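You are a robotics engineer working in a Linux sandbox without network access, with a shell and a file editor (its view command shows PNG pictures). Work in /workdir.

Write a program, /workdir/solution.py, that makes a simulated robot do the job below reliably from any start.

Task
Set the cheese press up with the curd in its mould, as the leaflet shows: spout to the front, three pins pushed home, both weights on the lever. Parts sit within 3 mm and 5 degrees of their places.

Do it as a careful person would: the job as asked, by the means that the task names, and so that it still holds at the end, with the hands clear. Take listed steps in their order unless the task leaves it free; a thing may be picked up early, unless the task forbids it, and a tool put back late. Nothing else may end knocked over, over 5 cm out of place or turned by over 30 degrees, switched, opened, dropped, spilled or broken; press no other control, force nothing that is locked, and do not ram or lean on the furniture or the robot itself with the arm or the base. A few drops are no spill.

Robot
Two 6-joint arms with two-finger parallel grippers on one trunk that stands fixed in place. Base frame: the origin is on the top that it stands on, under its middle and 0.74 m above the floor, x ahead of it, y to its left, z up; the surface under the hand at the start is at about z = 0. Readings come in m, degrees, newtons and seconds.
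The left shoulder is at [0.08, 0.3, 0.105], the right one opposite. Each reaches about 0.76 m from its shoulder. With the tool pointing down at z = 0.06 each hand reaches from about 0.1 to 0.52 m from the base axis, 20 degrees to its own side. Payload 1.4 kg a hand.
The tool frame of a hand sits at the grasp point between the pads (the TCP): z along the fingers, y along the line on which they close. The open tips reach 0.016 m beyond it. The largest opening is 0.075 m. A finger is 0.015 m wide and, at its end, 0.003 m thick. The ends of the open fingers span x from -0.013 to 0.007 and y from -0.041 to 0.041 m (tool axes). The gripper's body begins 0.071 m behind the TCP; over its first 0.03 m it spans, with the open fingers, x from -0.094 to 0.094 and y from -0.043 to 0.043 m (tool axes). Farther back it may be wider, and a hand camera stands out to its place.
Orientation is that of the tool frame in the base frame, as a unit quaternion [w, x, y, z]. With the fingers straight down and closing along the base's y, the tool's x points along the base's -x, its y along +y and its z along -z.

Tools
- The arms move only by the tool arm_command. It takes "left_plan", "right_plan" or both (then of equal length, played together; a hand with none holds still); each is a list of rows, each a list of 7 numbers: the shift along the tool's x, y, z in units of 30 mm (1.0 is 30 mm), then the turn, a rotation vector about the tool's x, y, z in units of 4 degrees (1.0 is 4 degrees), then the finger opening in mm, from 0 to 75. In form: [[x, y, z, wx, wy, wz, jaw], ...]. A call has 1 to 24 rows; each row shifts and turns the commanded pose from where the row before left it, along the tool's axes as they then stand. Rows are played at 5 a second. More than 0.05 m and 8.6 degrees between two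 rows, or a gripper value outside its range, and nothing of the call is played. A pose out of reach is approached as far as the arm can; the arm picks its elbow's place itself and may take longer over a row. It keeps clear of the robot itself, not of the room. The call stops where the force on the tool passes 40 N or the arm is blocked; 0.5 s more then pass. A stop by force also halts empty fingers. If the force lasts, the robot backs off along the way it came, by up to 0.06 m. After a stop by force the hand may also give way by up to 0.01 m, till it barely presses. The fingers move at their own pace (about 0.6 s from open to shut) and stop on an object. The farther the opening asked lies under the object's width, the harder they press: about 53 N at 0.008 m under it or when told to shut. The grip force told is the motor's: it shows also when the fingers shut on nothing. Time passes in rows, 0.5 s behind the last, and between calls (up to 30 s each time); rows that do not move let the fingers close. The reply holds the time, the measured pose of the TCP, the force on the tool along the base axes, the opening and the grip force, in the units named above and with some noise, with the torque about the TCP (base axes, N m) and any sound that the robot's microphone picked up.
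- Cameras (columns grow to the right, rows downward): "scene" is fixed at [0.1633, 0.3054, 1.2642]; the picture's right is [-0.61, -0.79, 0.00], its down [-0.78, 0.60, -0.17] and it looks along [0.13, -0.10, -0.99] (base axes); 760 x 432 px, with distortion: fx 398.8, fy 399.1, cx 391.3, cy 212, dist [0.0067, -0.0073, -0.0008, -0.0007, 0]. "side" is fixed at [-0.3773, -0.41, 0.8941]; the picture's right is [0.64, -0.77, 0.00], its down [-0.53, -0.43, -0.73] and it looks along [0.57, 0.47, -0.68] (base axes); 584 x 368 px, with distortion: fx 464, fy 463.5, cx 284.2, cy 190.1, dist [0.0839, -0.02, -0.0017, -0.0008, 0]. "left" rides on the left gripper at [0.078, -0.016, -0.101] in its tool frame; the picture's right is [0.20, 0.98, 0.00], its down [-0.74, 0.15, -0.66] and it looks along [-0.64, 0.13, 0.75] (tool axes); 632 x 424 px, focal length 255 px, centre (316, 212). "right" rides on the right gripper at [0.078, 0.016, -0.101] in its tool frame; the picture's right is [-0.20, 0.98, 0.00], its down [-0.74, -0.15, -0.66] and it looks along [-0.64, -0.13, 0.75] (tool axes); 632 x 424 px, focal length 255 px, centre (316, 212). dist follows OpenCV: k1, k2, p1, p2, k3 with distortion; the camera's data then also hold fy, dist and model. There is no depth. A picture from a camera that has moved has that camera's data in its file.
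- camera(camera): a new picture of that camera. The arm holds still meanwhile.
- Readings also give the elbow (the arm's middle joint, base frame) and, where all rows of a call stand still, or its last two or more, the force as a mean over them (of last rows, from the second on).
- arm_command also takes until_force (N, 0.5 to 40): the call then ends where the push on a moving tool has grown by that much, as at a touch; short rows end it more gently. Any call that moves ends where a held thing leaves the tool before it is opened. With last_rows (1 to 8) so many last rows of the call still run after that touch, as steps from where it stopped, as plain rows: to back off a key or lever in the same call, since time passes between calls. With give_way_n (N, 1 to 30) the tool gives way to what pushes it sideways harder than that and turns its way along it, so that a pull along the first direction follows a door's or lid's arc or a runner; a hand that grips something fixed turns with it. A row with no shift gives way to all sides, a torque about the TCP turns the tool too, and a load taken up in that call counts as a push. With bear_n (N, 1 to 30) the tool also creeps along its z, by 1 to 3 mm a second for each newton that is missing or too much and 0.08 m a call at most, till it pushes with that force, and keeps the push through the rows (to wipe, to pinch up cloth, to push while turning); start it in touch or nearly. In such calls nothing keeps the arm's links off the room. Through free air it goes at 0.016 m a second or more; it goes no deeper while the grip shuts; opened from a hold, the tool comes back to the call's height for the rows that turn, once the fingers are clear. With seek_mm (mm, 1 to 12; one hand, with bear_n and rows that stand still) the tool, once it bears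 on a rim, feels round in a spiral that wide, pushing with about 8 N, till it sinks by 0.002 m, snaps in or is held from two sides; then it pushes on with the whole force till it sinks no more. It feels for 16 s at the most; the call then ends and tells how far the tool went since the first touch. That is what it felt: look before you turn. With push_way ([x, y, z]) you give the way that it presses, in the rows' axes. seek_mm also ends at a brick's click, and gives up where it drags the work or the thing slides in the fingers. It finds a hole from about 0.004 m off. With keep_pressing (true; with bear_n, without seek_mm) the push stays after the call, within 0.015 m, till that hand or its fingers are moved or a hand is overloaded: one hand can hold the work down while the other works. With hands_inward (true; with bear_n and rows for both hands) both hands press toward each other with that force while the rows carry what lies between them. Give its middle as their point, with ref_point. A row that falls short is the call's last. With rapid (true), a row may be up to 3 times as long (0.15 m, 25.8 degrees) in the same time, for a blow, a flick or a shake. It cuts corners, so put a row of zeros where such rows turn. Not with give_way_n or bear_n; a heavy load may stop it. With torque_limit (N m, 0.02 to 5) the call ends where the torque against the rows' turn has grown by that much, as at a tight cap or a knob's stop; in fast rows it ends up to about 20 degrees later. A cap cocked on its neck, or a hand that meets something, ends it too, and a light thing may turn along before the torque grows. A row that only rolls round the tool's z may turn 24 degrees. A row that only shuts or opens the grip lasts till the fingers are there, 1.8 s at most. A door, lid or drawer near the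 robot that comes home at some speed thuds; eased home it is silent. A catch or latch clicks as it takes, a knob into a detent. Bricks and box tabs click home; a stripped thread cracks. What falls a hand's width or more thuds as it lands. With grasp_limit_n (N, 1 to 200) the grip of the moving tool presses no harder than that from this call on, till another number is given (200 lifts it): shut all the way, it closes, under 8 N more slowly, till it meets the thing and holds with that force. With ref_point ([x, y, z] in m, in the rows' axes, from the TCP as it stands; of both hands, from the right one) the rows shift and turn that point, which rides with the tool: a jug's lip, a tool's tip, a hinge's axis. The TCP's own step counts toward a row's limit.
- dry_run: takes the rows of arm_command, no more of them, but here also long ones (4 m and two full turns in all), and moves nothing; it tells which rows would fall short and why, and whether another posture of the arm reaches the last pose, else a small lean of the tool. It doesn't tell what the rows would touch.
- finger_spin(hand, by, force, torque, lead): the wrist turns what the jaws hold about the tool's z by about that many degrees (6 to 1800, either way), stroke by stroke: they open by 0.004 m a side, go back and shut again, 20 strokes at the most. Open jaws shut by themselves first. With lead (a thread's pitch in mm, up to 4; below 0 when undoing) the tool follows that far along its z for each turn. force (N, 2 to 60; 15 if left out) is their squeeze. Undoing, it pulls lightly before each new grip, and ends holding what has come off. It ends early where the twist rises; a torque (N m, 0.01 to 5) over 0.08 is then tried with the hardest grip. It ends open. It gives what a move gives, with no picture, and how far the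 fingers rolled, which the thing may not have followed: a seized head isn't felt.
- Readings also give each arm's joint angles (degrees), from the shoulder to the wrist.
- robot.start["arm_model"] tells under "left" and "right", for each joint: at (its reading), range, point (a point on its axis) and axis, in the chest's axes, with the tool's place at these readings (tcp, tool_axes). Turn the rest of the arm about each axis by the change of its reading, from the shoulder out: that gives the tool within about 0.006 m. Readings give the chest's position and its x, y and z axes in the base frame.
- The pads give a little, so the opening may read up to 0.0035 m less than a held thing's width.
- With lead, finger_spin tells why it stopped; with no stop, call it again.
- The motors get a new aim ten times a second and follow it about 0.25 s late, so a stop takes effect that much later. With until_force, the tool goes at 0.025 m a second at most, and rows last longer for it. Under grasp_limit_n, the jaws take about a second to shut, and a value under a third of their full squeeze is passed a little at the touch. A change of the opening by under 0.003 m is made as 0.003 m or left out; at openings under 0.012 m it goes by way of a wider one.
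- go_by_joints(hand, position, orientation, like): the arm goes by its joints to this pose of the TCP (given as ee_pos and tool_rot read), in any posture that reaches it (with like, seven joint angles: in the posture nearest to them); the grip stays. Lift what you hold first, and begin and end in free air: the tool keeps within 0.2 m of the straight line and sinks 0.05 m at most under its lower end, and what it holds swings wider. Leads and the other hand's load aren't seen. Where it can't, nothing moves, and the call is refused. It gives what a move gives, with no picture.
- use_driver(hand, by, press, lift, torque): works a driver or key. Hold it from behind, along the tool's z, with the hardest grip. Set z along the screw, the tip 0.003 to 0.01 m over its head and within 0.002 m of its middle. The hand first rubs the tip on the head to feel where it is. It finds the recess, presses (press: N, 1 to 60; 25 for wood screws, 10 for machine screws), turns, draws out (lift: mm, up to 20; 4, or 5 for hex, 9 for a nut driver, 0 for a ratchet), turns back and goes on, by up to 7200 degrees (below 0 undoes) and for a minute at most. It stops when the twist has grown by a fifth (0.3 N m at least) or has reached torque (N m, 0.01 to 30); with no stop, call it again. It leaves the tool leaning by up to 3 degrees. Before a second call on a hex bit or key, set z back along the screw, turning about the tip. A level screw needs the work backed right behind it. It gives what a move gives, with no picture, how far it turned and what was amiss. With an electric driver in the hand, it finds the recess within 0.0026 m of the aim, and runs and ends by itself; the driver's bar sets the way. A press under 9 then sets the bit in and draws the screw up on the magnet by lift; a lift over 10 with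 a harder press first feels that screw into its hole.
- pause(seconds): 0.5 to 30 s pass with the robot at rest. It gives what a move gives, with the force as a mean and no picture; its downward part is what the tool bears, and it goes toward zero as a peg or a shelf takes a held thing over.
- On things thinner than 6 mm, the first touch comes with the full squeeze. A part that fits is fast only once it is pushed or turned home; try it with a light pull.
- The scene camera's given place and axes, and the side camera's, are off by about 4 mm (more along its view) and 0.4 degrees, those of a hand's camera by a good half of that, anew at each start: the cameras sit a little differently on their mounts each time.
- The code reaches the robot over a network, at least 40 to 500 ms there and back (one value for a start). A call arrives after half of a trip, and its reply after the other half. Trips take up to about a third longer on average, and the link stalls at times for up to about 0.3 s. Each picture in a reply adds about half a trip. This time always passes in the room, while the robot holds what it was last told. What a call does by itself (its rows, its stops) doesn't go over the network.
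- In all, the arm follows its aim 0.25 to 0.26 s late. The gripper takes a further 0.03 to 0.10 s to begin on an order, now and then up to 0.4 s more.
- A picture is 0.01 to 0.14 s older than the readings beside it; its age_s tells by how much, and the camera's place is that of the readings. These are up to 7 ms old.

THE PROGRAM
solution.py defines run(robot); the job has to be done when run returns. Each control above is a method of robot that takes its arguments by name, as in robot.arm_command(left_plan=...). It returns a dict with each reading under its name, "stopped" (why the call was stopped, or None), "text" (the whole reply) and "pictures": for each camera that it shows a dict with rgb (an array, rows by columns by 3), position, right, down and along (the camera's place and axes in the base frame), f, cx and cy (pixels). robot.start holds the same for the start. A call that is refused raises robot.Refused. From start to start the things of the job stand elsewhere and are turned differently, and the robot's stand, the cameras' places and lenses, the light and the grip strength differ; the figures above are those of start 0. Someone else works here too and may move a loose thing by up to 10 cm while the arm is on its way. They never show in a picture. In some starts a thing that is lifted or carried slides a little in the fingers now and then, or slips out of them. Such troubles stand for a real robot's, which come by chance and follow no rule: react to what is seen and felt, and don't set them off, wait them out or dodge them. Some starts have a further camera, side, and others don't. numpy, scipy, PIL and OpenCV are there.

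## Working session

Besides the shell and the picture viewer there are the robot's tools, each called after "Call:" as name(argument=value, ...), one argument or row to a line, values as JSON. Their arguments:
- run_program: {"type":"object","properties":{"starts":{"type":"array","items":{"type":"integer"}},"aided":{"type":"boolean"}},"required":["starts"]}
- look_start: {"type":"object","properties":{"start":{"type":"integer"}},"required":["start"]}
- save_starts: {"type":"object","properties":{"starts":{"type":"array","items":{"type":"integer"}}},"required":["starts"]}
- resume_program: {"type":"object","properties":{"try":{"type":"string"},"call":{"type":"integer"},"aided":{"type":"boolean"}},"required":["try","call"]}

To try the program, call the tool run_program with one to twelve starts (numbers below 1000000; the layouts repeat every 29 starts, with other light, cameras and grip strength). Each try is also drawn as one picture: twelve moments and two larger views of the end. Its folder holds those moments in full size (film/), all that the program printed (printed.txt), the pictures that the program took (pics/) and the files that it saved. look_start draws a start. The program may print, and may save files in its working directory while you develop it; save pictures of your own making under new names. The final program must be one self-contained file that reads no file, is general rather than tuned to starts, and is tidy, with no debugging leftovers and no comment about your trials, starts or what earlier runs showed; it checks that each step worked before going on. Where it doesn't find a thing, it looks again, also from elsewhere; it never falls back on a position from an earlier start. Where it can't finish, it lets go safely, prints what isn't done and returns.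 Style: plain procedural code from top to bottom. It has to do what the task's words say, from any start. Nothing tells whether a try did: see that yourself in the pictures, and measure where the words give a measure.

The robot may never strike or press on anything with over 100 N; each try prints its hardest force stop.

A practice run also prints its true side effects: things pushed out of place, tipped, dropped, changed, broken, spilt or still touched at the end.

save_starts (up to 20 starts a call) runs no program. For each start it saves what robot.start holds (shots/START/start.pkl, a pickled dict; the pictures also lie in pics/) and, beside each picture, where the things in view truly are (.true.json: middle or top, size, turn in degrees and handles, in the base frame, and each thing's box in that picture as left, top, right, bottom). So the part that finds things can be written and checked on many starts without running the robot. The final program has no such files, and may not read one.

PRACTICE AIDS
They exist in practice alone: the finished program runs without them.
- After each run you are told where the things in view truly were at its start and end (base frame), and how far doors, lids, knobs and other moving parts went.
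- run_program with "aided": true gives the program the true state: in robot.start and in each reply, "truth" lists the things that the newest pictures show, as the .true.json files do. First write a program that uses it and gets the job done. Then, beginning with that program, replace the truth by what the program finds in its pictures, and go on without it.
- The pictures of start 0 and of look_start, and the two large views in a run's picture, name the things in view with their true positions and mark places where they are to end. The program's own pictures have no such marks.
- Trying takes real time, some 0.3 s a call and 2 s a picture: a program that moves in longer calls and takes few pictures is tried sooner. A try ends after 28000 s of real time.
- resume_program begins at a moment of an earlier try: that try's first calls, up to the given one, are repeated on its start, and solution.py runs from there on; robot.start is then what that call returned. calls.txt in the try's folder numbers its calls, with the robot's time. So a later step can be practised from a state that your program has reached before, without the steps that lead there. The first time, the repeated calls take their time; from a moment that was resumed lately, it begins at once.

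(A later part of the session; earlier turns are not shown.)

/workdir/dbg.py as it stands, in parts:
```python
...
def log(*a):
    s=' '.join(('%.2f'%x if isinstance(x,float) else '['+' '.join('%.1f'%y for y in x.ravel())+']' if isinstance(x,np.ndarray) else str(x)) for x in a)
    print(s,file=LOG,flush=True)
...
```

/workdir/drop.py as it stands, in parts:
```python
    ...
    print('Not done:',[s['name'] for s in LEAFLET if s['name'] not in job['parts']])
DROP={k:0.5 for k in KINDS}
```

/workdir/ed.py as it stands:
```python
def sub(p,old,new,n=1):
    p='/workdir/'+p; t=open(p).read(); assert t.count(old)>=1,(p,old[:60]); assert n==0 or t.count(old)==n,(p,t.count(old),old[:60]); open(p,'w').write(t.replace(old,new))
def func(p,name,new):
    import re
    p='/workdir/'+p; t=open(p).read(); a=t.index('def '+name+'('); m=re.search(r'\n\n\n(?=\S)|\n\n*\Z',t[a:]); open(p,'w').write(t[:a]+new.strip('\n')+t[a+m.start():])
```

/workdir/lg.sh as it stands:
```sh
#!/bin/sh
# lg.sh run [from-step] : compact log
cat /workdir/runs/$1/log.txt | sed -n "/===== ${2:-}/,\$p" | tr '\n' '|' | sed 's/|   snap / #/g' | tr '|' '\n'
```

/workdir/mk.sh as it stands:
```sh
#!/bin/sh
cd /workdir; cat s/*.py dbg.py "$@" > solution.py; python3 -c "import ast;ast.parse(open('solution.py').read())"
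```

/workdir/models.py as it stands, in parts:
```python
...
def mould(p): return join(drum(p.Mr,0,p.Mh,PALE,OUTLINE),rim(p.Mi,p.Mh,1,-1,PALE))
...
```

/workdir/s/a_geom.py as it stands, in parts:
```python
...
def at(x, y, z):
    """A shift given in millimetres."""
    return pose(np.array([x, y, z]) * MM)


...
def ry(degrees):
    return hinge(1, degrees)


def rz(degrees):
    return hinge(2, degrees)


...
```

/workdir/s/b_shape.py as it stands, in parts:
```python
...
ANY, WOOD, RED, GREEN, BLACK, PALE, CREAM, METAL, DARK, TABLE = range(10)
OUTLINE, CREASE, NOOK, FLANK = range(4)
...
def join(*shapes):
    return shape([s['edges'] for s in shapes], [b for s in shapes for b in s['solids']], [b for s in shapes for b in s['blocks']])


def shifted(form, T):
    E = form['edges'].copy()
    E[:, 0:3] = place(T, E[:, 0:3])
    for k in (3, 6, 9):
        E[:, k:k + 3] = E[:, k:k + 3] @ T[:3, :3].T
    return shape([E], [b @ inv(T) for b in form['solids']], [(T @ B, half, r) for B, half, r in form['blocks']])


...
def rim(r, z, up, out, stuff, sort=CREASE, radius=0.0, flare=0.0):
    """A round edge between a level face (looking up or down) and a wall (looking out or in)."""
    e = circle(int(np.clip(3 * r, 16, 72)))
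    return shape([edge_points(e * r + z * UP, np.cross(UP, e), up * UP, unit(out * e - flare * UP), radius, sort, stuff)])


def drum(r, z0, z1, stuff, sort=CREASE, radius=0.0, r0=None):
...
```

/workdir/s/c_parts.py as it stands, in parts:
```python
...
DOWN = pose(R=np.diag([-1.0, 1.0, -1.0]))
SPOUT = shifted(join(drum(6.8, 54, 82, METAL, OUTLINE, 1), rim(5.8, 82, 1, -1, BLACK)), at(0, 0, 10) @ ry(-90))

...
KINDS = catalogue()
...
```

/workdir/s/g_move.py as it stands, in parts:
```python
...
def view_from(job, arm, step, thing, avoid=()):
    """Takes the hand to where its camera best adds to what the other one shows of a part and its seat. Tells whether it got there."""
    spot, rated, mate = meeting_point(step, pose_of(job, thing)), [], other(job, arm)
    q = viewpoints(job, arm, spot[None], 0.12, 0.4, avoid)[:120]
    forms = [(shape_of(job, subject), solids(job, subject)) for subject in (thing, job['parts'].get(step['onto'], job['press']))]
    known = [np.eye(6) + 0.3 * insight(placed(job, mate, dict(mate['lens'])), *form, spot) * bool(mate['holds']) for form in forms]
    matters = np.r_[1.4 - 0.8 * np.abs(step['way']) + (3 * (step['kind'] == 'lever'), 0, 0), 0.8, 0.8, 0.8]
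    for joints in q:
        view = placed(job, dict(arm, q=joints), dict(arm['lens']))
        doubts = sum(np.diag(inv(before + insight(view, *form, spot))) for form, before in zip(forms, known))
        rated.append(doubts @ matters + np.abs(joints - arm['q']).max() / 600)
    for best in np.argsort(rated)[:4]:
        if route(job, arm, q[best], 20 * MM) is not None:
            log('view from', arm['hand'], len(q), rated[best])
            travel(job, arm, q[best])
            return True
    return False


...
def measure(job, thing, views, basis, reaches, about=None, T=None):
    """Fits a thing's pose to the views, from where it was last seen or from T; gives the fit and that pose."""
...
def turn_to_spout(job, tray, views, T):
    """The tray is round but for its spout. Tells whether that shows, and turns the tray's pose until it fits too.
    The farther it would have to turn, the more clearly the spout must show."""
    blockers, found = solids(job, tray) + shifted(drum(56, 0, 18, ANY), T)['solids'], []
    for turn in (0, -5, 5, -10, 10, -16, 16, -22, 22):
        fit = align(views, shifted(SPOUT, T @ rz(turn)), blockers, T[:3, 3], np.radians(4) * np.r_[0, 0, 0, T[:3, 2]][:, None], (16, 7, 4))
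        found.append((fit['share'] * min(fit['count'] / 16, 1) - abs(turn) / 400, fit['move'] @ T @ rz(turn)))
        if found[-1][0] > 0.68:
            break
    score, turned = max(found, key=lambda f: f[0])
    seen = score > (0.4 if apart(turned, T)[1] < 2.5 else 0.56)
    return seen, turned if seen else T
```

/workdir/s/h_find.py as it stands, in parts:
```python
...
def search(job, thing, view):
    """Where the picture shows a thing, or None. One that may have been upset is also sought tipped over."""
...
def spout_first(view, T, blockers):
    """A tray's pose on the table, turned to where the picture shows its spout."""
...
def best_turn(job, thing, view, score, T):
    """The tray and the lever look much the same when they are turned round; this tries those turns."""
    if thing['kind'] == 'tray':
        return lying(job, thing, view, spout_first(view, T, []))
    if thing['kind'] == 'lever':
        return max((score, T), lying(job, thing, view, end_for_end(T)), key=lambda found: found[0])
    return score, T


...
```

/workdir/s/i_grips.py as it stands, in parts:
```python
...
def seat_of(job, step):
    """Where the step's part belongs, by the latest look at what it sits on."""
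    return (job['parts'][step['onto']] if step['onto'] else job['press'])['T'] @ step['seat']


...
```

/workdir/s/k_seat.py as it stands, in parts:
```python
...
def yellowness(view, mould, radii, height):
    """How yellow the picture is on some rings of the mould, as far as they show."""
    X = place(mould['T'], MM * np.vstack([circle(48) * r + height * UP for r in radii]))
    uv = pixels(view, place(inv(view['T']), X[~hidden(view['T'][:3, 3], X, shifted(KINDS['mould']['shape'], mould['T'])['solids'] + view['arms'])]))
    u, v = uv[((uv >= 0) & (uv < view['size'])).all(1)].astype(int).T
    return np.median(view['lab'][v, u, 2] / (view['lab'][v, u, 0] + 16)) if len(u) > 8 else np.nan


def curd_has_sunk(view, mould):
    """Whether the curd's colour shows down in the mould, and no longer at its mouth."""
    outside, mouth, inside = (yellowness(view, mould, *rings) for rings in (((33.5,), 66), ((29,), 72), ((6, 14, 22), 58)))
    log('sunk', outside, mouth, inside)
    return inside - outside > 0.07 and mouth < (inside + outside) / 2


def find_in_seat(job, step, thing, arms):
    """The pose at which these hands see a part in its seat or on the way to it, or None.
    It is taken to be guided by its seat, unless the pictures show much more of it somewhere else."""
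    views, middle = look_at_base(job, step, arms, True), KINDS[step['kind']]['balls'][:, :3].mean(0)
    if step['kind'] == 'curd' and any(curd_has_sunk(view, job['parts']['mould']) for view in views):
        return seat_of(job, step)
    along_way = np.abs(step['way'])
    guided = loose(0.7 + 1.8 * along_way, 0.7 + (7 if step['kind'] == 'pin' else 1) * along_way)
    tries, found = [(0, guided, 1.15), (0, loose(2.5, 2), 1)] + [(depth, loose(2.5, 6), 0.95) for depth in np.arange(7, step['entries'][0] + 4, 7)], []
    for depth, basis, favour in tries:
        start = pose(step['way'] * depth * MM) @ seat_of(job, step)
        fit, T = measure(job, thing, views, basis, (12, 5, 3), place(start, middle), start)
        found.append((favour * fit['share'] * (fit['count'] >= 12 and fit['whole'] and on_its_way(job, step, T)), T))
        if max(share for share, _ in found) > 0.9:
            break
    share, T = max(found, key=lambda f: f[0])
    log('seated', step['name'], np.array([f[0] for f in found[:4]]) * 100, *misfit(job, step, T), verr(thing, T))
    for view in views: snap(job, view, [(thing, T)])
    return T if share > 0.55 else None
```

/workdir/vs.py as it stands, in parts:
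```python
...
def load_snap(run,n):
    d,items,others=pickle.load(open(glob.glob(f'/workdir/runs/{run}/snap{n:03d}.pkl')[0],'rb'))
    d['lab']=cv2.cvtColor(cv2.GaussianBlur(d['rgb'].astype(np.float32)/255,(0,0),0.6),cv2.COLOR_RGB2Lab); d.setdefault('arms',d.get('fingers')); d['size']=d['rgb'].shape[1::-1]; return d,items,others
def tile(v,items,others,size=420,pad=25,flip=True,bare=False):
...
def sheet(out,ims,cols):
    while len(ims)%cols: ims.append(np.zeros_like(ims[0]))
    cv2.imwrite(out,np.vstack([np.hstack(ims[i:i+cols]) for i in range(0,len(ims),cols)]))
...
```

```bash
cd /workdir && cat > /tmp/e.py <<'E'
from ed import *
sub('s/c_parts.py',"SPOUT = shifted(join(drum(6.8, 54, 82, METAL, OUTLINE, 1), rim(5.8, 82, 1, -1, BLACK)), at(0, 0, 10) @ ry(-90))","SPOUT = shifted(join(drum(7, 0, 28.6, METAL, OUTLINE, 1.6), rim(5.1, 28.6, 1, -1, BLACK)), at(-54, 0, 11.1) @ ry(-93))")
E
PYTHONPATH=. python3 /tmp/e.py; OMP_NUM_THREADS=1 python3 sp.py >/dev/null;  python3 -c "
import numpy as np
R=np.load('/tmp/sp.npy').reshape(-1,7,7)
sc=R[...,3]*np.minimum(R[...,4]/16,1); b=(sc-abs(R[...,1])/400).argmax(1); i=np.arange(len(R))
for lo,hi in((0,.3),(.3,.4),(.4,.5),(.5,.55),(.55,.6),(.6,.7),(.7,1.1)):
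    m=(sc[i,b]>=lo)&(sc[i,b]<hi); print(lo,hi,m.sum(),np.sort(abs(R[i,b,2][m]))[::-1][:6].round(1), 'two views',(R[m,0,0]==2).sum())
print('worst false', np.sort(sc[abs(R[...,2])>3])[::-1][:10])
"; ./mk.sh drop.py; sed -i 's/^DROP={k:0.5 for k in KINDS}/DROP={k:0.8 if k in ("mould","curd","follower","plunger","lever") else 0.4 for k in KINDS}/' drop.py; ./mk.sh drop.py
```

```text
0 0.3 1 [1.] two views 0
0.3 0.4 1 [8.] two views 0
0.4 0.5 6 [19.   6.2  0.9  0.4  0.3  0.2] two views 5
0.5 0.55 5 [10.   1.   0.5  0.5  0.2] two views 5
0.55 0.6 8 [1.7 0.9 0.8 0.7 0.5 0.2] two views 5
0.6 0.7 45 [8.8 8.7 8.2 3.3 1.9 1.4] two views 36
0.7 1.1 170 [8.9 3.2 1.7 1.5 1.4 1.3] two views 99
worst false [0.76190476 0.72727273 0.72727273 0.72727273 0.72727273 0.69565217
 0.69565217 0.66964286 0.63920455 0.62295082]
```

```bash
cd /workdir && cat > /tmp/t.py <<'E'
exec(open('sp.py').read().split("if __name__=='__main__':\n  print")[0])
R=np.load('/tmp/sp.npy').reshape(-1,7,7)
sc=R[...,3]*np.minimum(R[...,4]/16,1); b=(sc-abs(R[...,1])/400).argmax(1)
KINDS['spout']={'shape':SPOUT}; KINDS['dr']={'shape':drum(56,0,18,ANY)}; ims=[]
for i,c in enumerate(cases):
    if sc[i,b[i]]>0.56 and abs(R[i,b[i],2])>3:
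        print(c[:4],R[i,b[i]].round(2),sc[i].round(2))
        P=c[5]@rz(R[i,b[i],2]); ims.append(tile(c[4][0],[('spout',P)],[('dr',P)],300,20))
sheet('v/a.png',ims,3)
E
OMP_NUM_THREADS=1 python3 /tmp/t.py
```

```text
('036_start21', [5], 'in hand', 3.7) [ 1.   10.    3.17  0.76 16.   88.87  5.  ] [0.56 0.56 0.64 0.27 0.76 0.22 0.67]
('036_start21', [9, 10], 'in hand', 4.5) [  2.   -10.    -8.19   0.7   16.   102.53   9.  ] [0.37 0.43 0.46 0.7  0.44 0.7  0.44]
('036_start21', [11, 12], 'in hand', 4.3) [  2.   -10.    -8.91   0.73  16.   152.09  11.  ] [0.36 0.46 0.44 0.73 0.39 0.73 0.41]
('036_start21', [13, 14], 'in hand', -6.5) [  2.   -10.    -8.7    0.65  15.   108.44  13.  ] [0.43 0.4  0.51 0.61 0.44 0.61 0.44]
('036_start21', [29, 30], 'in hand', 3.1) [  2.     5.    -3.32   0.62  38.   696.84  29.  ] [0.57 0.62 0.62 0.62 0.27 0.27 0.34]
('037_start1', [3], 'in hand', -2.9) [  1.    10.     8.76   0.8   12.   119.34   3.  ] [0.28 0.28 0.5  0.2  0.6  0.   0.45]
```

View /workdir/v/a.png

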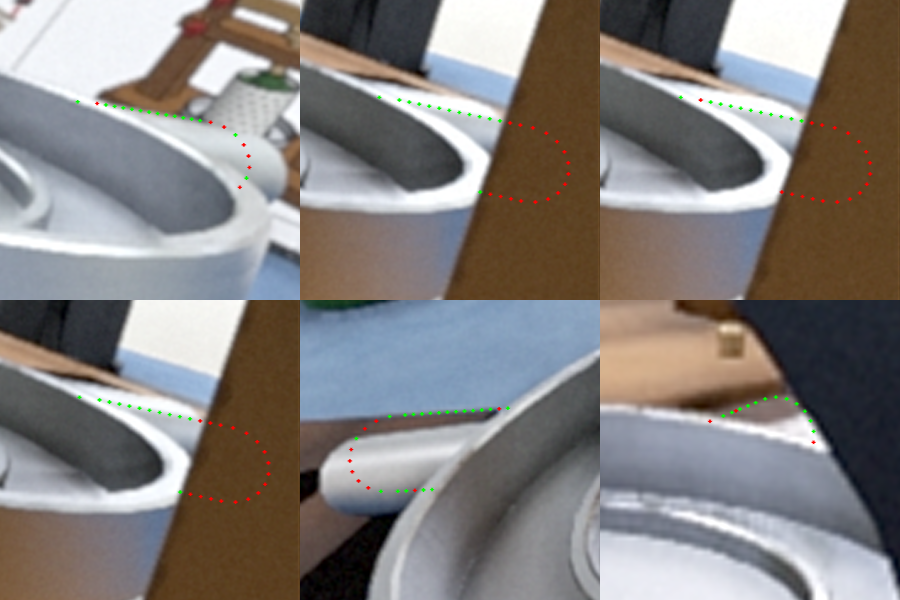

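```bash
cd /workdir && cat > /tmp/e.py <<'E'
from ed import *
sub('s/g_move.py',"min(fit['count'] / 16, 1)","min(fit['count'] / 24, 1)")
sub('s/g_move.py',"0, 0), 0.8, 0.8, 0.8]","0, 0), 0.8, 0.8, 0.8 + 3 * (step['kind'] == 'tray')]")
E
PYTHONPATH=. python3 /tmp/e.py; ./mk.sh drop.py
```

```text
(no output)
```

Call:
run_program(
  starts=[0,2,3,6,7,8],
  aided=true,
)

```text
start 0: the program ran to its end; ended at 920 s after 392 calls; force stops 0; side effects: none; picture: runs/038_start0/film.png
truly, at the start (base frame, m): steel whey tray middle [0.297, 0.536, 0.009], turned -91.0 degrees; white cheese mould middle [0.248, 0.358, 0.039], turned -102.0 degrees; fresh curd middle [0.37, 0.363, 0.035], turned 172.0 degrees; green follower middle [0.092, 0.008, 0.017], turned 178.0 degrees; oak cross beam middle [0.26, -0.101, 0.012], turned -89.0 degrees; red press pin middle [0.363, -0.074, 0.008], turned -97.0 degrees; red press pin middle [0.395, -0.142, 0.008], turned -93.0 degrees; red press pin middle [0.391, -0.188, 0.008], turned -93.0 degrees; beech plunger middle [0.547, 0.068, 0.037], turned 166.0 degrees; ash lever middle [0.534, -0.211, 0.028], turned -59.0 degrees; iron press weight middle [0.173, -0.23, 0.009], turned -59.0 degrees; iron press weight middle [0.345, -0.253, 0.009], turned 172.0 degrees; curd stand middle [0.384, 0.343, 0.003], turned -99.0 degrees; plunger stand middle [0.233, 0.135, 0.013], turned -90.0 degrees; cheese press leaflet middle [0.629, 0.438, 0.133], turned -97.0 degrees
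truly, at the end (base frame, m): 
tray, try 1: the arm was stopped: test drop
tray, try 2: the tray is not where it was seen
tray, try 3: the tray is not where it was seen
tray, try 4: the tray is not where it was seen
tray, try 5: the tray is not where it was seen
tray, try 6: the tray is not where it was seen
tray, try 7: the tray is not where it was seen
tray, try 8: the tray is not where it was seen
tray, try 9: the tray is not where it was seen
Stopped the tray could not be set
right pin, try 1: the arm was stopped: test drop
right pin, try 2: the pin is not where it was seen
right pin, try 3: the pin is not where it was seen
Not done: ['tray', 'mould', 'curd', 'follower', 'plunger', 'lever', 'lever pin', 'first weight', 'second weight']

start 2: the program ran to its end; ended at 1283 s after 538 calls; force stops 0; side effects: none; picture: runs/038_start2/film.png
truly, at the start (base frame, m): steel whey tray middle [0.298, 0.083, 0.009], turned -80.0 degrees; white cheese mould middle [0.198, -0.152, 0.039], turned -109.0 degrees; fresh curd middle [0.411, -0.068, 0.035], turned -93.0 degrees; green follower middle [0.047, -0.116, 0.017], turned -179.0 degrees; oak cross beam middle [0.25, -0.468, 0.012], turned -91.0 degrees; red press pin middle [0.415, -0.48, 0.008], turned -62.0 degrees; red press pin middle [0.354, -0.535, 0.008], turned -88.0 degrees; red press pin middle [0.425, -0.588, 0.008], turned -73.0 degrees; beech plunger middle [0.181, -0.435, 0.037], turned -28.0 degrees; ash lever middle [0.543, -0.541, 0.028], turned -92.0 degrees; iron press weight middle [0.174, -0.634, 0.009], turned -122.0 degrees; iron press weight middle [0.32, -0.665, 0.009], turned 0.0 degrees; plunger stand middle [0.233, -0.265, 0.013], turned -90.0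 degrees; cheese press leaflet middle [0.621, 0.005, 0.133], turned -100.0 degrees; curd stand middle [0.411, -0.068, 0.003], turned -93.0 degrees
truly, at the end (base frame, m): steel whey tray middle [0.344, -0.28, 0.031], turned -88.0 degrees; white cheese mould middle [0.357, -0.279, 0.065], turned -123.0 degrees; fresh curd middle [0.357, -0.279, 0.055], turned 110.0 degrees; green follower middle [0.357, -0.278, 0.101], turned 168.0 degrees; oak cross beam middle [0.388, -0.217, 0.059], turned -177.0 degrees; red press pin middle [0.415, -0.48, 0.008], turned -62.0 degrees; red press pin middle [0.354, -0.535, 0.008], turned -88.0 degrees; red press pin middle [0.425, -0.588, 0.008], turned -73.0 degrees; beech plunger middle [0.181, -0.435, 0.037], turned -28.0 degrees; ash lever middle [0.543, -0.541, 0.028], turned -92.0 degrees; iron press weight middle [0.174, -0.634, 0.009], turned -122.0 degrees; iron press weight middle [0.32, -0.665, 0.009], turned 0.0 degrees; plunger stand middle [0.228, -0.266, 0.013], turned -86.0 degrees
tray, try 1: the arm was stopped: test drop
tray, try 2: the tray is not in its seat
mould, try 1: the arm was stopped: test drop
mould, try 2: the mould is not where it was seen
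mould, try 3: the mould is not where it was seen
curd, try 1: the arm was stopped: test drop
follower, try 1: the arm was stopped: test drop
follower, try 2: the follower is not where it was seen
beam, try 1: the arm was stopped: test drop
beam, try 2: the beam is not where it was seen
beam, try 3: the beam is not where it was seen
beam, try 4: no grip on the beam
beam, try 5: no grip on the beam
beam, try 6: no grip on the beam
beam, try 7: no grip on the beam
beam, try 8: no grip on the beam
beam, try 9: no grip on the beam
Stopped the beam could not be set
Not done: ['beam', 'left pin', 'right pin', 'plunger', 'lever', 'lever pin', 'first weight', 'second weight']

start 3: the program ran to its end; ended at 4442 s after 1150 calls; force stops 0; side effects: none; picture: runs/038_start3/film.png
truly, at the start (base frame, m): steel whey tray middle [0.258, 0.451, 0.009], turned 94.0 degrees; white cheese mould middle [0.17, 0.24, 0.039], turned -64.0 degrees; fresh curd middle [0.366, 0.243, 0.035], turned -76.0 degrees; green follower middle [0.087, 0.056, 0.017], turned 8.0 degrees; oak cross beam middle [0.146, -0.158, 0.012], turned 92.0 degrees; red press pin middle [0.393, -0.188, 0.008], turned -85.0 degrees; red press pin middle [0.245, -0.195, 0.008], turned -113.0 degrees; red press pin middle [0.386, -0.294, 0.008], turned -84.0 degrees; beech plunger middle [0.546, 0.013, 0.037], turned -9.0 degrees; ash lever middle [0.513, -0.231, 0.028], turned -69.0 degrees; iron press weight middle [0.265, -0.361, 0.009], turned -124.0 degrees; iron press weight middle [0.381, -0.372, 0.009], turned 37.0 degrees; curd stand middle [0.366, 0.243, 0.003], turned -76.0 degrees; cheese press leaflet middle [0.595, 0.287, 0.133], turned -102.0 degrees; plunger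 stand middle [0.233, 0.035, 0.013], turned -90.0 degrees
truly, at the end (base frame, m): steel whey tray middle [0.345, 0.02, 0.031], turned -91.0 degrees; white cheese mould middle [0.326, -0.008, 0.071], turned 171.0 degrees; fresh curd middle [0.338, 0.018, 0.061], turned -42.0 degrees; green follower middle [0.389, 0.041, 0.049], turned -86.0 degrees; oak cross beam middle [0.359, 0.02, 0.152], turned 90.0 degrees; red press pin middle [0.346, -0.08, 0.152], turned -90.0 degrees; red press pin middle [0.346, 0.12, 0.152], turned -90.0 degrees; red press pin middle [0.386, -0.294, 0.008], turned -84.0 degrees; beech plunger middle [0.546, 0.013, 0.037], turned -9.0 degrees; ash lever middle [0.513, -0.231, 0.028], turned -69.0 degrees; iron press weight middle [0.265, -0.361, 0.009], turned -124.0 degrees; iron press weight middle [0.381, -0.372, 0.009], turned 37.0 degrees
mould, try 1: the arm was stopped: test drop
curd, try 1: the arm was stopped: test drop
curd, try 2: the curd is nowhere to be seen
curd, try 3: the curd is nowhere to be seen
curd, try 4: the curd is nowhere to be seen
curd, try 5: the curd is nowhere to be seen
curd, try 6: the curd is nowhere to be seen
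curd, try 7: the curd is nowhere to be seen
curd, try 8: the curd is nowhere to be seen
curd, try 9: the curd is nowhere to be seen
Stopped the curd could not be set
follower, try 1: the arm was stopped: test drop
follower, try 2: the follower is not in its seat
follower, try 3: the follower is nowhere to be seen
follower, try 4: the follower is nowhere to be seen
follower, try 5: the follower is nowhere to be seen
follower, try 6: the follower is nowhere to be seen
follower, try 7: the follower is nowhere to be seen
follower, try 8: the follower is nowhere to be seen
follower, try 9: the follower is nowhere to be seen
Stopped the follower could not be set
Not done: ['curd', 'follower', 'plunger', 'lever', 'lever pin', 'first weight', 'second weight']

start 6: the program ran to its end; ended at 1960 s after 1039 calls; force stops 0; side effects: none; picture: runs/038_start6/film.png
truly, at the start (base frame, m): steel whey tray middle [0.306, 0.528, 0.009], turned 126.0 degrees; white cheese mould middle [0.167, 0.243, 0.039], turned -120.0 degrees; fresh curd middle [0.414, 0.341, 0.035], turned -68.0 degrees; green follower middle [0.52, 0.081, 0.017], turned 1.0 degrees; oak cross beam middle [0.171, -0.139, 0.012], turned -105.0 degrees; red press pin middle [0.394, -0.092, 0.008], turned -98.0 degrees; red press pin middle [0.283, -0.062, 0.008], turned -78.0 degrees; red press pin middle [0.396, -0.05, 0.008], turned -93.0 degrees; beech plunger middle [0.129, 0.147, 0.037], turned -71.0 degrees; ash lever middle [0.57, -0.166, 0.028], turned -58.0 degrees; iron press weight middle [0.28, -0.256, 0.009], turned -88.0 degrees; iron press weight middle [0.386, -0.261, 0.009], turned -151.0 degrees; curd stand middle [0.432, 0.359, 0.003], turned -104.0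 degrees; plunger stand middle [0.233, 0.135, 0.013], turned -90.0 degrees; cheese press leaflet middle [0.636, 0.461, 0.133], turned -83.0 degrees
truly, at the end (base frame, m): steel whey tray middle [0.344, 0.12, 0.031], turned -90.0 degrees; white cheese mould middle [0.357, 0.12, 0.065], turned 108.0 degrees; fresh curd middle [0.357, 0.121, 0.055], turned -28.0 degrees; green follower middle [0.356, 0.12, 0.101], turned 107.0 degrees; oak cross beam middle [0.359, 0.12, 0.152], turned -90.0 degrees; red press pin middle [0.346, 0.22, 0.152], turned 84.0 degrees; red press pin middle [0.346, 0.02, 0.152], turned -89.0 degrees; red press pin middle [0.355, 0.22, 0.206], turned -90.0 degrees; beech plunger middle [0.359, 0.119, 0.154], turned -69.0 degrees; ash lever middle [0.358, 0.105, 0.218], turned -90.0 degrees; iron press weight middle [0.359, -0.016, 0.212], turned -48.0 degrees; iron press weight middle [0.358, -0.016, 0.229], turned -153.0 degrees; separator disc middle [0.163, -0.876, 0.013], turned -90.0 degrees; separator disc middle [0.255, -0.876, 0.013], turned -90.0 degrees
tray, try 1: the arm was stopped: test drop
mould, try 1: the arm was stopped: test drop
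curd, try 1: the arm was stopped: test drop
curd, try 2: the curd had to be put down to be taken anew
curd, try 3: the curd is not where it was seen
follower, try 1: the arm was stopped: test drop
left pin, try 1: the arm was stopped: test drop
lever, try 1: the arm was stopped: test drop
first weight, try 1: the arm was stopped: test drop
second weight, try 1: the arm was stopped: test drop
second weight, try 2: the second weight is not in its seat
Not done: []

start 7: the program ran to its end; ended at 1699 s after 982 calls; force stops 0; side effects: none; picture: runs/038_start7/film.png
truly, at the start (base frame, m): steel whey tray middle [0.309, 0.581, 0.009], turned -3.0 degrees; white cheese mould middle [0.211, 0.293, 0.039], turned -117.0 degrees; fresh curd middle [0.386, 0.41, 0.035], turned -106.0 degrees; green follower middle [0.5, 0.23, 0.017], turned -130.0 degrees; oak cross beam middle [0.539, -0.072, 0.012], turned 101.0 degrees; red press pin middle [0.356, -0.016, 0.008], turned -67.0 degrees; red press pin middle [0.372, -0.082, 0.008], turned -108.0 degrees; red press pin middle [0.254, -0.077, 0.008], turned -114.0 degrees; beech plunger middle [0.21, 0.011, 0.037], turned -43.0 degrees; ash lever middle [0.461, -0.137, 0.028], turned -89.0 degrees; iron press weight middle [0.198, -0.168, 0.009], turned -97.0 degrees; iron press weight middle [0.396, -0.247, 0.009], turned -81.0 degrees; curd stand middle [0.386, 0.41, 0.003], turned -106.0 degrees; plunger stand middle [0.233, 0.185, 0.013], turned -90.0 degrees; cheese press leaflet middle [0.61, 0.523, 0.133], turned -80.0 degrees
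truly, at the end (base frame, m): steel whey tray middle [0.345, 0.17, 0.031], turned -90.0 degrees; white cheese mould middle [0.357, 0.17, 0.065], turned -12.0 degrees; fresh curd middle [0.356, 0.171, 0.055], turned -139.0 degrees; green follower middle [0.358, 0.17, 0.101], turned -161.0 degrees; oak cross beam middle [0.358, 0.17, 0.152], turned 90.0 degrees; red press pin middle [0.345, 0.27, 0.152], turned -89.0 degrees; red press pin middle [0.356, 0.27, 0.206], turned -90.0 degrees; red press pin middle [0.345, 0.07, 0.152], turned -91.0 degrees; beech plunger middle [0.358, 0.169, 0.154], turned 92.0 degrees; ash lever middle [0.358, 0.155, 0.218], turned -90.0 degrees; iron press weight middle [0.358, 0.033, 0.212], turned -67.0 degrees; iron press weight middle [0.358, 0.033, 0.229], turned -30.0 degrees; separator disc middle [0.163, -0.826, 0.013], turned -90.0 degrees; separator disc middle [0.255, -0.826, 0.013], turned -90.0 degrees; separator disc middle [0.163, -0.919, 0.013], turned -90.0 degrees
mould, try 1: the arm was stopped: test drop
curd, try 1: the arm was stopped: test drop
curd, try 2: the fingers did not close on the curd as meant
curd, try 3: the fingers did not close on the curd as meant
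curd, try 4: the fingers did not close on the curd as meant
curd, try 5: the curd is not where it was seen
curd, try 6: the curd had to be put down to be taken anew
follower, try 1: the arm was stopped: test drop
follower, try 2: the follower is not where it was seen
plunger, try 1: the arm was stopped: test drop
lever, try 1: the arm was stopped: test drop
Not done: []

start 8: the program ran to its end; ended at 1707 s after 1071 calls; force stops 0; side effects: none; picture: runs/038_start8/film.png
truly, at the start (base frame, m): steel whey tray middle [0.252, 0.386, 0.009], turned -68.0 degrees; white cheese mould middle [0.167, 0.142, 0.039], turned -60.0 degrees; fresh curd middle [0.353, 0.233, 0.035], turned -77.0 degrees; green follower middle [0.532, 0.005, 0.017], turned 110.0 degrees; oak cross beam middle [0.245, -0.167, 0.012], turned -88.0 degrees; red press pin middle [0.329, -0.159, 0.008], turned -111.0 degrees; red press pin middle [0.355, -0.231, 0.008], turned -70.0 degrees; red press pin middle [0.337, -0.293, 0.008], turned -98.0 degrees; beech plunger middle [0.165, -0.104, 0.037], turned -118.0 degrees; ash lever middle [0.448, -0.316, 0.028], turned -87.0 degrees; iron press weight middle [0.204, -0.368, 0.009], turned -102.0 degrees; iron press weight middle [0.294, -0.43, 0.009], turned -133.0 degrees; curd stand middle [0.353, 0.233, 0.003], turned -77.0 degrees; cheese press leaflet middle [0.658, 0.382, 0.133], turned -89.0 degrees; plunger stand middle [0.233, 0.035, 0.013], turned -90.0 degrees
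truly, at the end (base frame, m): steel whey tray middle [0.346, 0.02, 0.031], turned -89.0 degrees; white cheese mould middle [0.36, 0.02, 0.065], turned -105.0 degrees; fresh curd middle [0.358, 0.021, 0.055], turned 32.0 degrees; green follower middle [0.359, 0.021, 0.101], turned 79.0 degrees; oak cross beam middle [0.359, 0.02, 0.152], turned -90.0 degrees; red press pin middle [0.346, 0.12, 0.152], turned -89.0 degrees; red press pin middle [0.354, 0.12, 0.206], turned -90.0 degrees; red press pin middle [0.346, -0.08, 0.152], turned -90.0 degrees; beech plunger middle [0.359, 0.02, 0.154], turned -136.0 degrees; ash lever middle [0.357, 0.005, 0.218], turned -90.0 degrees; iron press weight middle [0.356, -0.117, 0.212], turned -12.0 degrees; iron press weight middle [0.357, -0.116, 0.229], turned -63.0 degrees
curd, try 1: the arm was stopped: test drop
curd, try 2: the fingers did not close on the curd as meant
curd, try 3: the curd is not where it was seen
curd, try 4: the curd is not in the fingers as it was taken
curd, try 5: the curd does not go in
follower, try 1: the arm was stopped: test drop
follower, try 2: the follower is not where it was seen
lever, try 1: the arm was stopped: test drop
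Not done: []
```

```bash
cd /workdir; for r in 038_start0:tray 038_start2:beam 038_start3:curd; do ./lg.sh ${r%:*} ${r#*:} | sed -n '/^DROP/,$p' | grep -E "^(DROP|  upset|found|SETB|seated|onto|search)" | cut -c1-140 | head -13; echo; done; python3 -c "
import cv2,glob,numpy as np
ims=[]
for r,c in (('038_start0',(360,330)),('038_start2',None),('038_start3',None)):
    f=sorted(glob.glob('runs/%s/pics/*_scene.png'%r),key=lambda p:int(p.split('/')[-1].split('_')[0]))
    ims.append(cv2.imread(f[-1] if r!='038_start0' else f[2])); print(len(f),f[-1])
cv2.imwrite('v/a.png',np.vstack([cv2.resize(i,None,fx=1.2,fy=1.2)[30:500,150:800] if 0 else i for i in ims]))"
```

```text
DROP tray [479.0 276.2 257.4]
SETBACK the arm was stopped: test drop
search tray [67.4] [467.6 483.9 0.0]
  upset E[163.2 -65.4 -44.0 y69.3] up 0 [[300, 537, 53]]
search curd stand [0.0] 
found 0.26 79 [-2.7 -5.2 -4.0 -1.0 -1.0 -0.0] E[160.4 -70.5 -47.9 y69.3] #3
SETBACK the tray is not where it was seen
search tray [0.0] 
  upset  [[300, 537, 53]]
search tray [23.1] [394.2 357.3 53.5]
  upset  [[300, 537, 53]]
search curd stand [0.0] 
search tray [0.0] 

DROP beam [303.4 -163.4 257.5]
SETBACK the arm was stopped: test drop
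seated beam [20.8 23.0 28.2 29.6] 11.82 1.60 E[-29.5 -58.3 104.4 y86.3] #167
search beam [30.9 2.2] [389.7 -210.4 31.6]
  upset  [[388, -217, 59]]
search beam [59.0 37.3] [311.9 -263.8 38.0]
  upset E[-80.9 -45.2 -10.1 y88.4] up 24 [[388, -217, 59]]
found 0.35 79 [-4.4 -7.0 -3.7 -2.7 4.3 -2.2] E[-84.3 -51.5 -13.5 y87.2] #168
SETBACK the beam is not where it was seen
search beam [30.4 30.7] [386.6 -196.5 52.9]
  upset  [[388, -217, 59]]
search beam [28.9 52.9] [523.6 -516.0 38.8]
  upset E[146.6 -299.2 -15.7 y-84.6] up 68 [[388, -217, 59]]

DROP curd [346.4 20.6 233.5]
SETBACK the arm was stopped: test drop
onto 0.26 45 [0.2 1.0 -0.0 0.0 0.0 -0.0] E[43.1 18.0 -7.3] #82
seated curd [0.0 28.3 34.1 31.7] 21.45 2.07 E[29.9 14.0 12.0] #83
search curd [31.2 32.3 18.0] [310.7 -33.4 29.0]
  upset  [[334, 7, 63]]
search curd [41.0 37.6 25.2] [312.0 -16.6 37.8]
  upset  [[334, 7, 63]]
search curd [0.0 0.0 -5.0] 
  upset  [[334, 7, 63]]
search curd [29.8 33.5 27.1] [310.9 -33.3 29.0]
  upset  [[334, 7, 63]]
search curd [40.2 39.3 25.7] [310.7 -14.7 40.7]

33 runs/038_start0/pics/368_scene.png
24 runs/038_start2/pics/580_scene.png
56 runs/038_start3/pics/1143_scene.png
```

View /workdir/v/a.png

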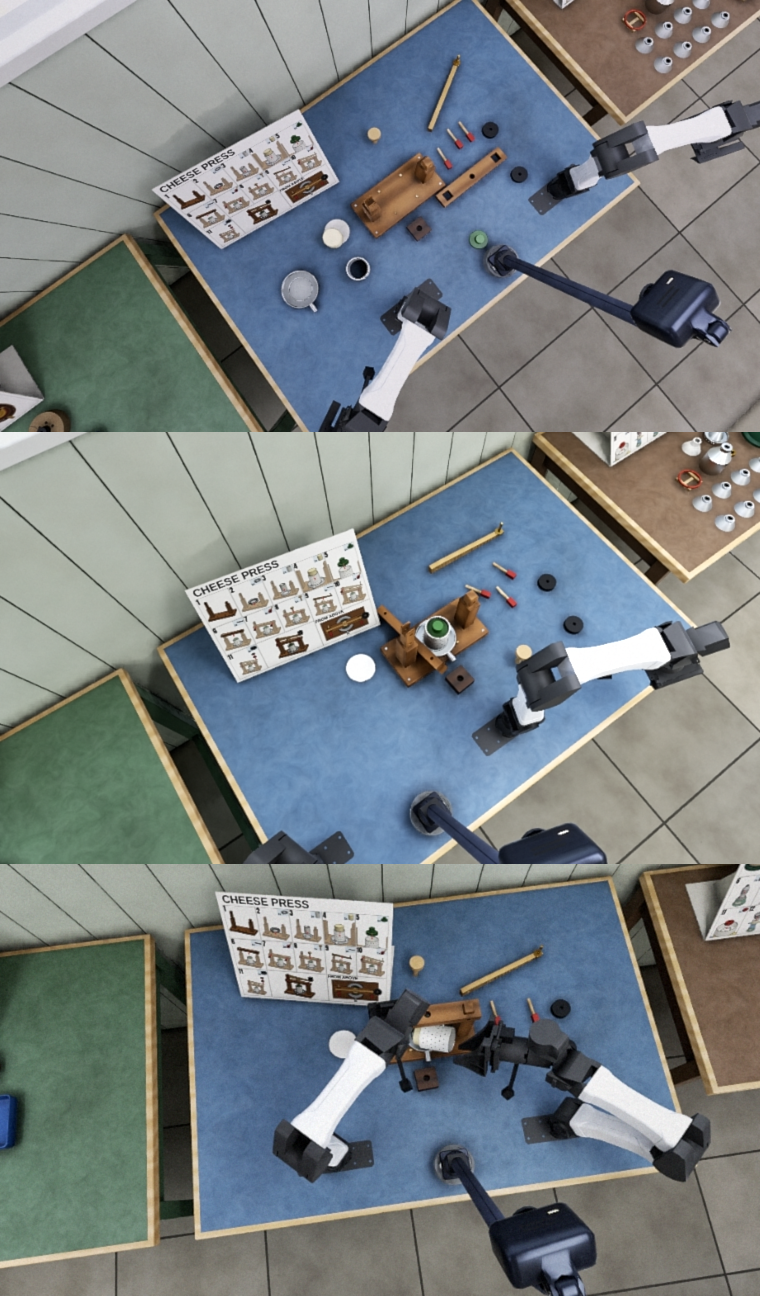

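```bash
cd /workdir && python3 -c "
exec(open('vs.py').read().split('if __name__')[0])
f=sorted(glob.glob('runs/038_start0/pics/*_scene.png'),key=lambda p:int(p.split('/')[-1].split('_')[0])); print([x.split('/')[-1][:3] for x in f[:8]])
a=cv2.resize(cv2.imread(f[4])[130:330,180:380],(400,400),interpolation=cv2.INTER_CUBIC)
sheet('v/a.png',[a,tile(*load_snap('038_start0',3),400,60)],2)"
```

```text
['000', '005', '056', '084', '093', '095', '097', '105']
```

View /workdir/v/a.png

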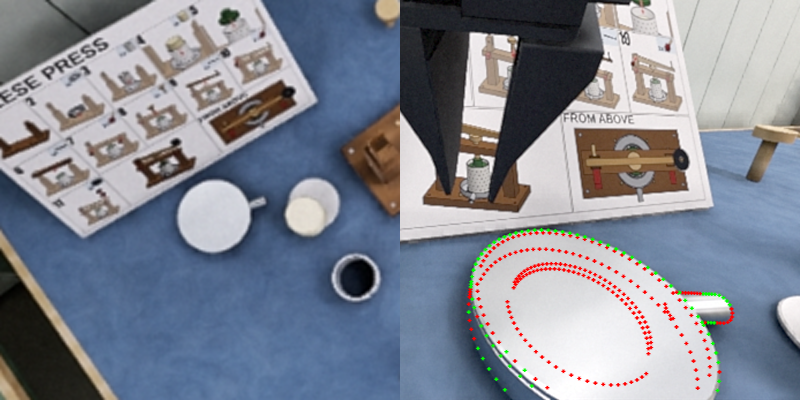

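```bash
cd /workdir && for r in 038_start7 038_start8; do ./lg.sh $r curd | sed -n '/^DROP/,/===== follower/p' | grep -E "^(  upset|found|SETB|grip|shut|stop|aside|near)" | cut -c1-120 | head -24; echo; done; for r in 038_start7 038_start8 038_start2; do ./lg.sh $r follower | sed -n '/^DROP/,/===== beam/p' | grep -E "^(  upset|found|SETB|grip|stop|aside)" | cut -c1-120 | head -9; done
```

```text
SETBACK the arm was stopped: test drop
grip curd left 0.98 False 25.00 [-4.5 -1.2 55.0]
found 0.64 38 [7.3 1.5 -6.1 3.5 -1.7 0.1] E[-115.0 -151.4 50.3] #50
near 0.63 62 [-1.3 -0.4 -2.8 0.3 0.2 0.0] E[-116.2 -151.9 47.5]
shut 65.40 6.10 [1.2 0.0 1.1 -0.0 -0.2 -0.0]
SETBACK the fingers did not close on the curd as meant
grip curd left 0.97 False 15.00 [-0.7 2.8 55.6]
found 0.80 97 [-10.7 13.8 20.5 1.5 4.0 0.2] E[-124.8 -138.8 68.0] #51
grip curd left 0.83 False 30.00 [-2.8 4.8 54.5]
found 0.84 103 [-4.5 2.9 0.6 -1.6 -1.2 -0.0] E[-129.9 -135.2 68.6] #52
near 0.53 65 [-1.6 -0.7 -1.6 -0.1 0.0 0.1] E[-131.4 -135.8 67.0]
shut 0.00 2.50 [0.5 -0.0 0.2 0.1 -0.1 0.4]
SETBACK the fingers did not close on the curd as meant
grip curd left 0.45 False 30.00 [-2.8 4.8 54.5]
found 0.85 103 [0.5 0.5 0.7 -0.4 -0.0 0.0] E[-131.0 -135.1 67.7] #53
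near 0.66 161 [0.0 0.1 0.1 -0.4 -0.2 -0.0] E[-131.1 -134.8 67.8]
shut 0.00 4.00 [-0.2 -1.2 -0.4 -0.2 0.1 -0.0]
SETBACK the fingers did not close on the curd as meant
grip curd right 0.49 False 50.00 [-2.2 -8.1 52.1]
found 0.33 33 [4.9 12.4 2.5 0.1 -0.3 -0.0] E[-126.3 -122.5 70.2] #54
SETBACK the curd is not where it was seen
  upset E[-0.1 5.5 -0.8] up 90 [[474, 327, 29]]
grip curd left 0.44 True 84.00 [-9.5 5.5 33.1]
found 0.98 119 [-1.1 -0.3 1.1 -0.3 0.4 -0.1] E[-1.2 5.1 0.1] #55

SETBACK the arm was stopped: test drop
grip curd right 1.00 False 25.00 [-2.3 -4.0 55.0]
found 0.73 64 [-9.4 -10.6 1.1 0.9 -1.1 -0.0] E[-99.2 -266.3 59.9] #75
grip curd right 1.00 False 25.00 [-2.3 -4.0 55.0]
found 0.83 101 [-3.8 -9.9 3.5 -0.4 0.1 -0.0] E[-103.0 -276.0 63.4] #76
near 0.80 97 [-0.3 -3.0 -4.3 -0.3 0.1 -0.1] E[-103.2 -278.8 59.1]
shut 0.00 38.80 [-0.8 -0.3 -1.1 -0.5 0.4 0.1]
SETBACK the fingers did not close on the curd as meant
grip curd left 0.44 False 35.00 [3.2 5.5 54.0]
found 0.17 15 [-2.0 -0.4 1.8 0.1 -0.2 -0.0] E[-105.4 -279.3 61.0] #77
SETBACK the curd is not where it was seen
  upset E[15.6 0.1 -0.8] up 90 [[460, 280, 29]]
grip curd left 0.83 False 60.00 [9.2 -2.5 50.5]
found 1.00 117 [-0.4 -1.8 3.8 0.2 -0.1 1.8] E[14.4 -1.2 3.2] #78
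near 0.94 215 [0.0 -0.1 -0.4 -0.1 0.1 -0.0] E[14.5 -1.3 2.7]
shut 50.80 3.50 [1.6 0.1 -0.3 -0.0 0.1 0.0]
SETBACK the curd is not in the fingers as it was taken
SETBACK the curd does not go in
aside 1.00 0.26
grip curd left 0.98 False 25.00 [2.3 -4.0 55.0]
found 0.78 94 [4.6 -26.3 -1.9 -0.0 0.5 -0.0] E[11.0 -2.1 -1.9] #201
grip curd left 0.98 False 25.00 [2.3 -4.0 55.0]
found 0.73 88 [-1.1 1.0 0.7 0.5 -0.6 -0.0] E[9.6 -1.4 -1.2] #202
near 0.71 173 [0.0 -0.4 0.1 -0.9 0.4 0.0] E[9.8 -1.3 -1.1]

SETBACK the arm was stopped: test drop
  upset E[-1.1 2.4 3.6] up 122 [[501, 182, 17]]
grip follower left -1.58 False 135.00 [-7.5 2.0 -2.8]
found 0.36 28 [4.6 3.0 -4.1 -1.7 2.1 -4.2] E[2.6 4.1 -0.8] #116
SETBACK the follower is not where it was seen
  upset E[-1.6 5.4 -0.0] up 0 [[501, 182, 17]]
grip follower left 0.99 False 15.00 [2.0 -2.0 34.6]
found 0.84 127 [1.6 1.6 -3.6 1.9 -1.3 0.0] E[-0.4 6.5 -3.6] #117
SETBACK the arm was stopped: test drop
SETBACK the arm was stopped: test drop
  upset E[-4.1 4.4 10.6] up 169 [[467, -11, 17]]
grip follower right -1.57 False 135.00 [-2.0 -7.5 -2.8]
found 0.09 10 [5.7 7.4 3.5 -0.3 -1.5 -0.1] E[2.1 11.7 14.1] #252
SETBACK the follower is not where it was seen
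  upset E[13.5 -1.6 0.0] up 0 [[467, -11, 17]]
grip follower right 1.00 False 20.00 [-3.3 -1.9 34.3]
found 0.91 136 [0.9 2.8 -0.3 2.4 -1.2 0.0] E[14.1 0.5 -0.3] #253
SETBACK the arm was stopped: test drop
SETBACK the arm was stopped: test drop
  upset E[-3.4 7.4 -0.0] up 180 [[259, -76, 17]]
grip follower left -1.55 False 135.00 [-6.7 -3.9 -2.8]
found 0.37 37 [-2.2 5.6 -1.2 -3.8 3.2 0.0] E[-6.5 11.9 -1.1] #130
SETBACK the follower is not where it was seen
  upset E[0.4 4.9 -0.0] up 0 [[259, -76, 17]]
grip follower right 0.99 False 20.00 [-3.3 -1.9 34.3]
found 0.97 144 [4.4 -2.0 -0.7 0.9 -1.7 -0.0] E[4.3 2.6 -0.7] #131
SETBACK the arm was stopped: test drop
```

```bash
cd /workdir && cat > /tmp/e.py <<'E'
from ed import *
func('s/k_seat.py','curd_has_sunk','''
def curd_shows(view, mould):
    """Whether the curd's colour shows in the mould, and whether it does so only well below the mouth."""
    outside, mouth, inside = (yellowness(view, mould, *rings) for rings in (((33.5,), 66), ((29,), 72), ((6, 14, 22), 58)))
    log('sunk', outside, mouth, inside)
    return np.fmax(inside, mouth) - outside > 0.07, inside - outside > 0.07 and mouth < (inside + outside) / 2
''')
sub('s/k_seat.py',"""    if step['kind'] == 'curd' and any(curd_has_sunk(view, job['parts']['mould']) for view in views):
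        return seat_of(job, step)
""","""    if step['kind'] == 'curd':
        there, sunk = np.any([curd_shows(view, job['parts']['mould']) for view in views], 0)
        if sunk or not there:
            return seat_of(job, step) if sunk else None
""")
sub('s/h_find.py',"""    if thing['kind'] == 'tray':
        T = turn_to_spout(job, thing, [view], spout_first(""","""    if fit['share'] < 0.75 and thing['upset']:
        elsewhere = search(job, thing, view)
        if elsewhere is not None:
            fit, T = max((fit, T), measure(job, thing, [view], basis, (10, 4, 3), T=elsewhere), key=lambda found: found[0]['share'])
    if thing['kind'] == 'tray':
        T = turn_to_spout(job, thing, [view], spout_first(""")
E
PYTHONPATH=. python3 /tmp/e.py; ./mk.sh; cat sl.py | head -20; python3 sl.py 2>&1 | tail -22; grep -h "^sunk" runs/03[678]*/log.txt | awk '{printf "%.2f/%.2f ", $3-$2, $4-$2}'; sed -n 1,33p s/h_find.py
```

```text
exec(open('dev.py').read())
import os
for d in sorted(glob.glob('runs/0*')):
    if len(sys.argv)>1 and d[5:8]<sys.argv[1]: continue
    if not os.path.exists(d+'/k.pkl'): continue
    K=loadall(d+'/k.pkl'); ev=[]
    for i,k in enumerate(K):
        if len(k)>8 and k[8] and 'left the tool' in k[8]:
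            p=link_frames(k[2],k[5])[6][:3,3]; ev.append('%s c%d z%.0f'%(k[1],k[0],p[2]*1e3))
    print(d[5:],K[-1][1],'|',ev) if ev else None
print(len(glob.glob('runs/0*')))
031_start7 second weight | ['lever c604 z165']
033_start17 second weight | ['beam c361 z67']
034_start2 mould | ['mould c122 z127']
034_start24 second weight | ['lever pin c589 z183']
036_start21 second weight | ['first weight c731 z66']
036_start22 second weight | ['lever pin c656 z135']
036_start4 second weight | ['curd c141 z112', 'first weight c785 z66']
037_start26 plunger | ['plunger c718 z199']
038_start8 second weight | ['curd c215 z127']
71
0.10/0.19 0.07/0.01 0.07/0.19 0.08/0.16 0.08/0.19 0.04/0.14 0.06/0.17 0.07/0.17 0.07/0.17 0.05/0.17 0.04/0.16 0.06/0.18 -0.02/-0.03 0.05/0.17 0.10/0.18 0.08/-0.01 0.02/0.02 0.08/0.17 -0.00/-0.03 0.07/0.20 -0.02/-0.04 0.04/0.16 # ---------------------------------------------------------------- finding things

def colour_maps(view):
    """For each material, how much each pixel looks like it rather than like the table."""
    if 'maps' not in view:
        lab = view['lab']
        red, yellow = lab[..., 1] / (lab[..., 0] + 16), lab[..., 2] / (lab[..., 0] + 16)
        black = likeness(lab, np.array(BLACK))
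        table = soft((-0.24 - yellow) / 0.1) * (1 - black)
        maps = np.array([likeness(lab, np.array(stuff)) * (1 - table) for stuff in range(TABLE)] + [table])
        maps[BLACK] = black * soft((0.1 - red) / 0.06)
        maps[DARK] = np.maximum(soft((45 - lab[..., 0]) / 10) * soft((red - 0.06) / 0.06), 0.7 * black)
        maps[CREAM] *= soft((yellow + 0.01) / 0.07) * soft((0.05 - np.abs(red + 0.03)) / 0.04)
        maps[METAL] = maps[PALE] * soft((0.1 - yellow) / 0.07)
        maps[PALE] *= soft((0.03 - yellow) / 0.07)
        view['maps'] = maps
    return view['maps']


def only_news(view, first):
    """A fixed camera's view in which all that still looks as in its first picture counts as table."""
    new = soft((np.linalg.norm((view['lab'] - first) * (0.5, 1, 1), axis=2) - 8) / 6)
    maps = colour_maps(view) * new
    maps[TABLE] = np.maximum(colour_maps(view)[TABLE], 1 - new)
    return dict(view, maps=maps)


def colour_at(view, stuff, X):
    u, v = np.moveaxis(np.rint(pixels(view, place(inv(view['T']), X))).astype(int), -1, 0)
    inside = (u >= 0) & (u < view['size'][0]) & (v >= 0) & (v < view['size'][1])
    return colour_maps(view)[stuff, v * inside, u * inside] * inside
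```

```bash
cd /workdir && sed -i 's/return np.fmax(inside, mouth) - outside > 0.07, inside - outside > 0.07 and mouth/return inside - outside > 0.07, inside - outside > 0.07 and mouth/' s/k_seat.py && ./mk.sh
```

```text
(no output)
```

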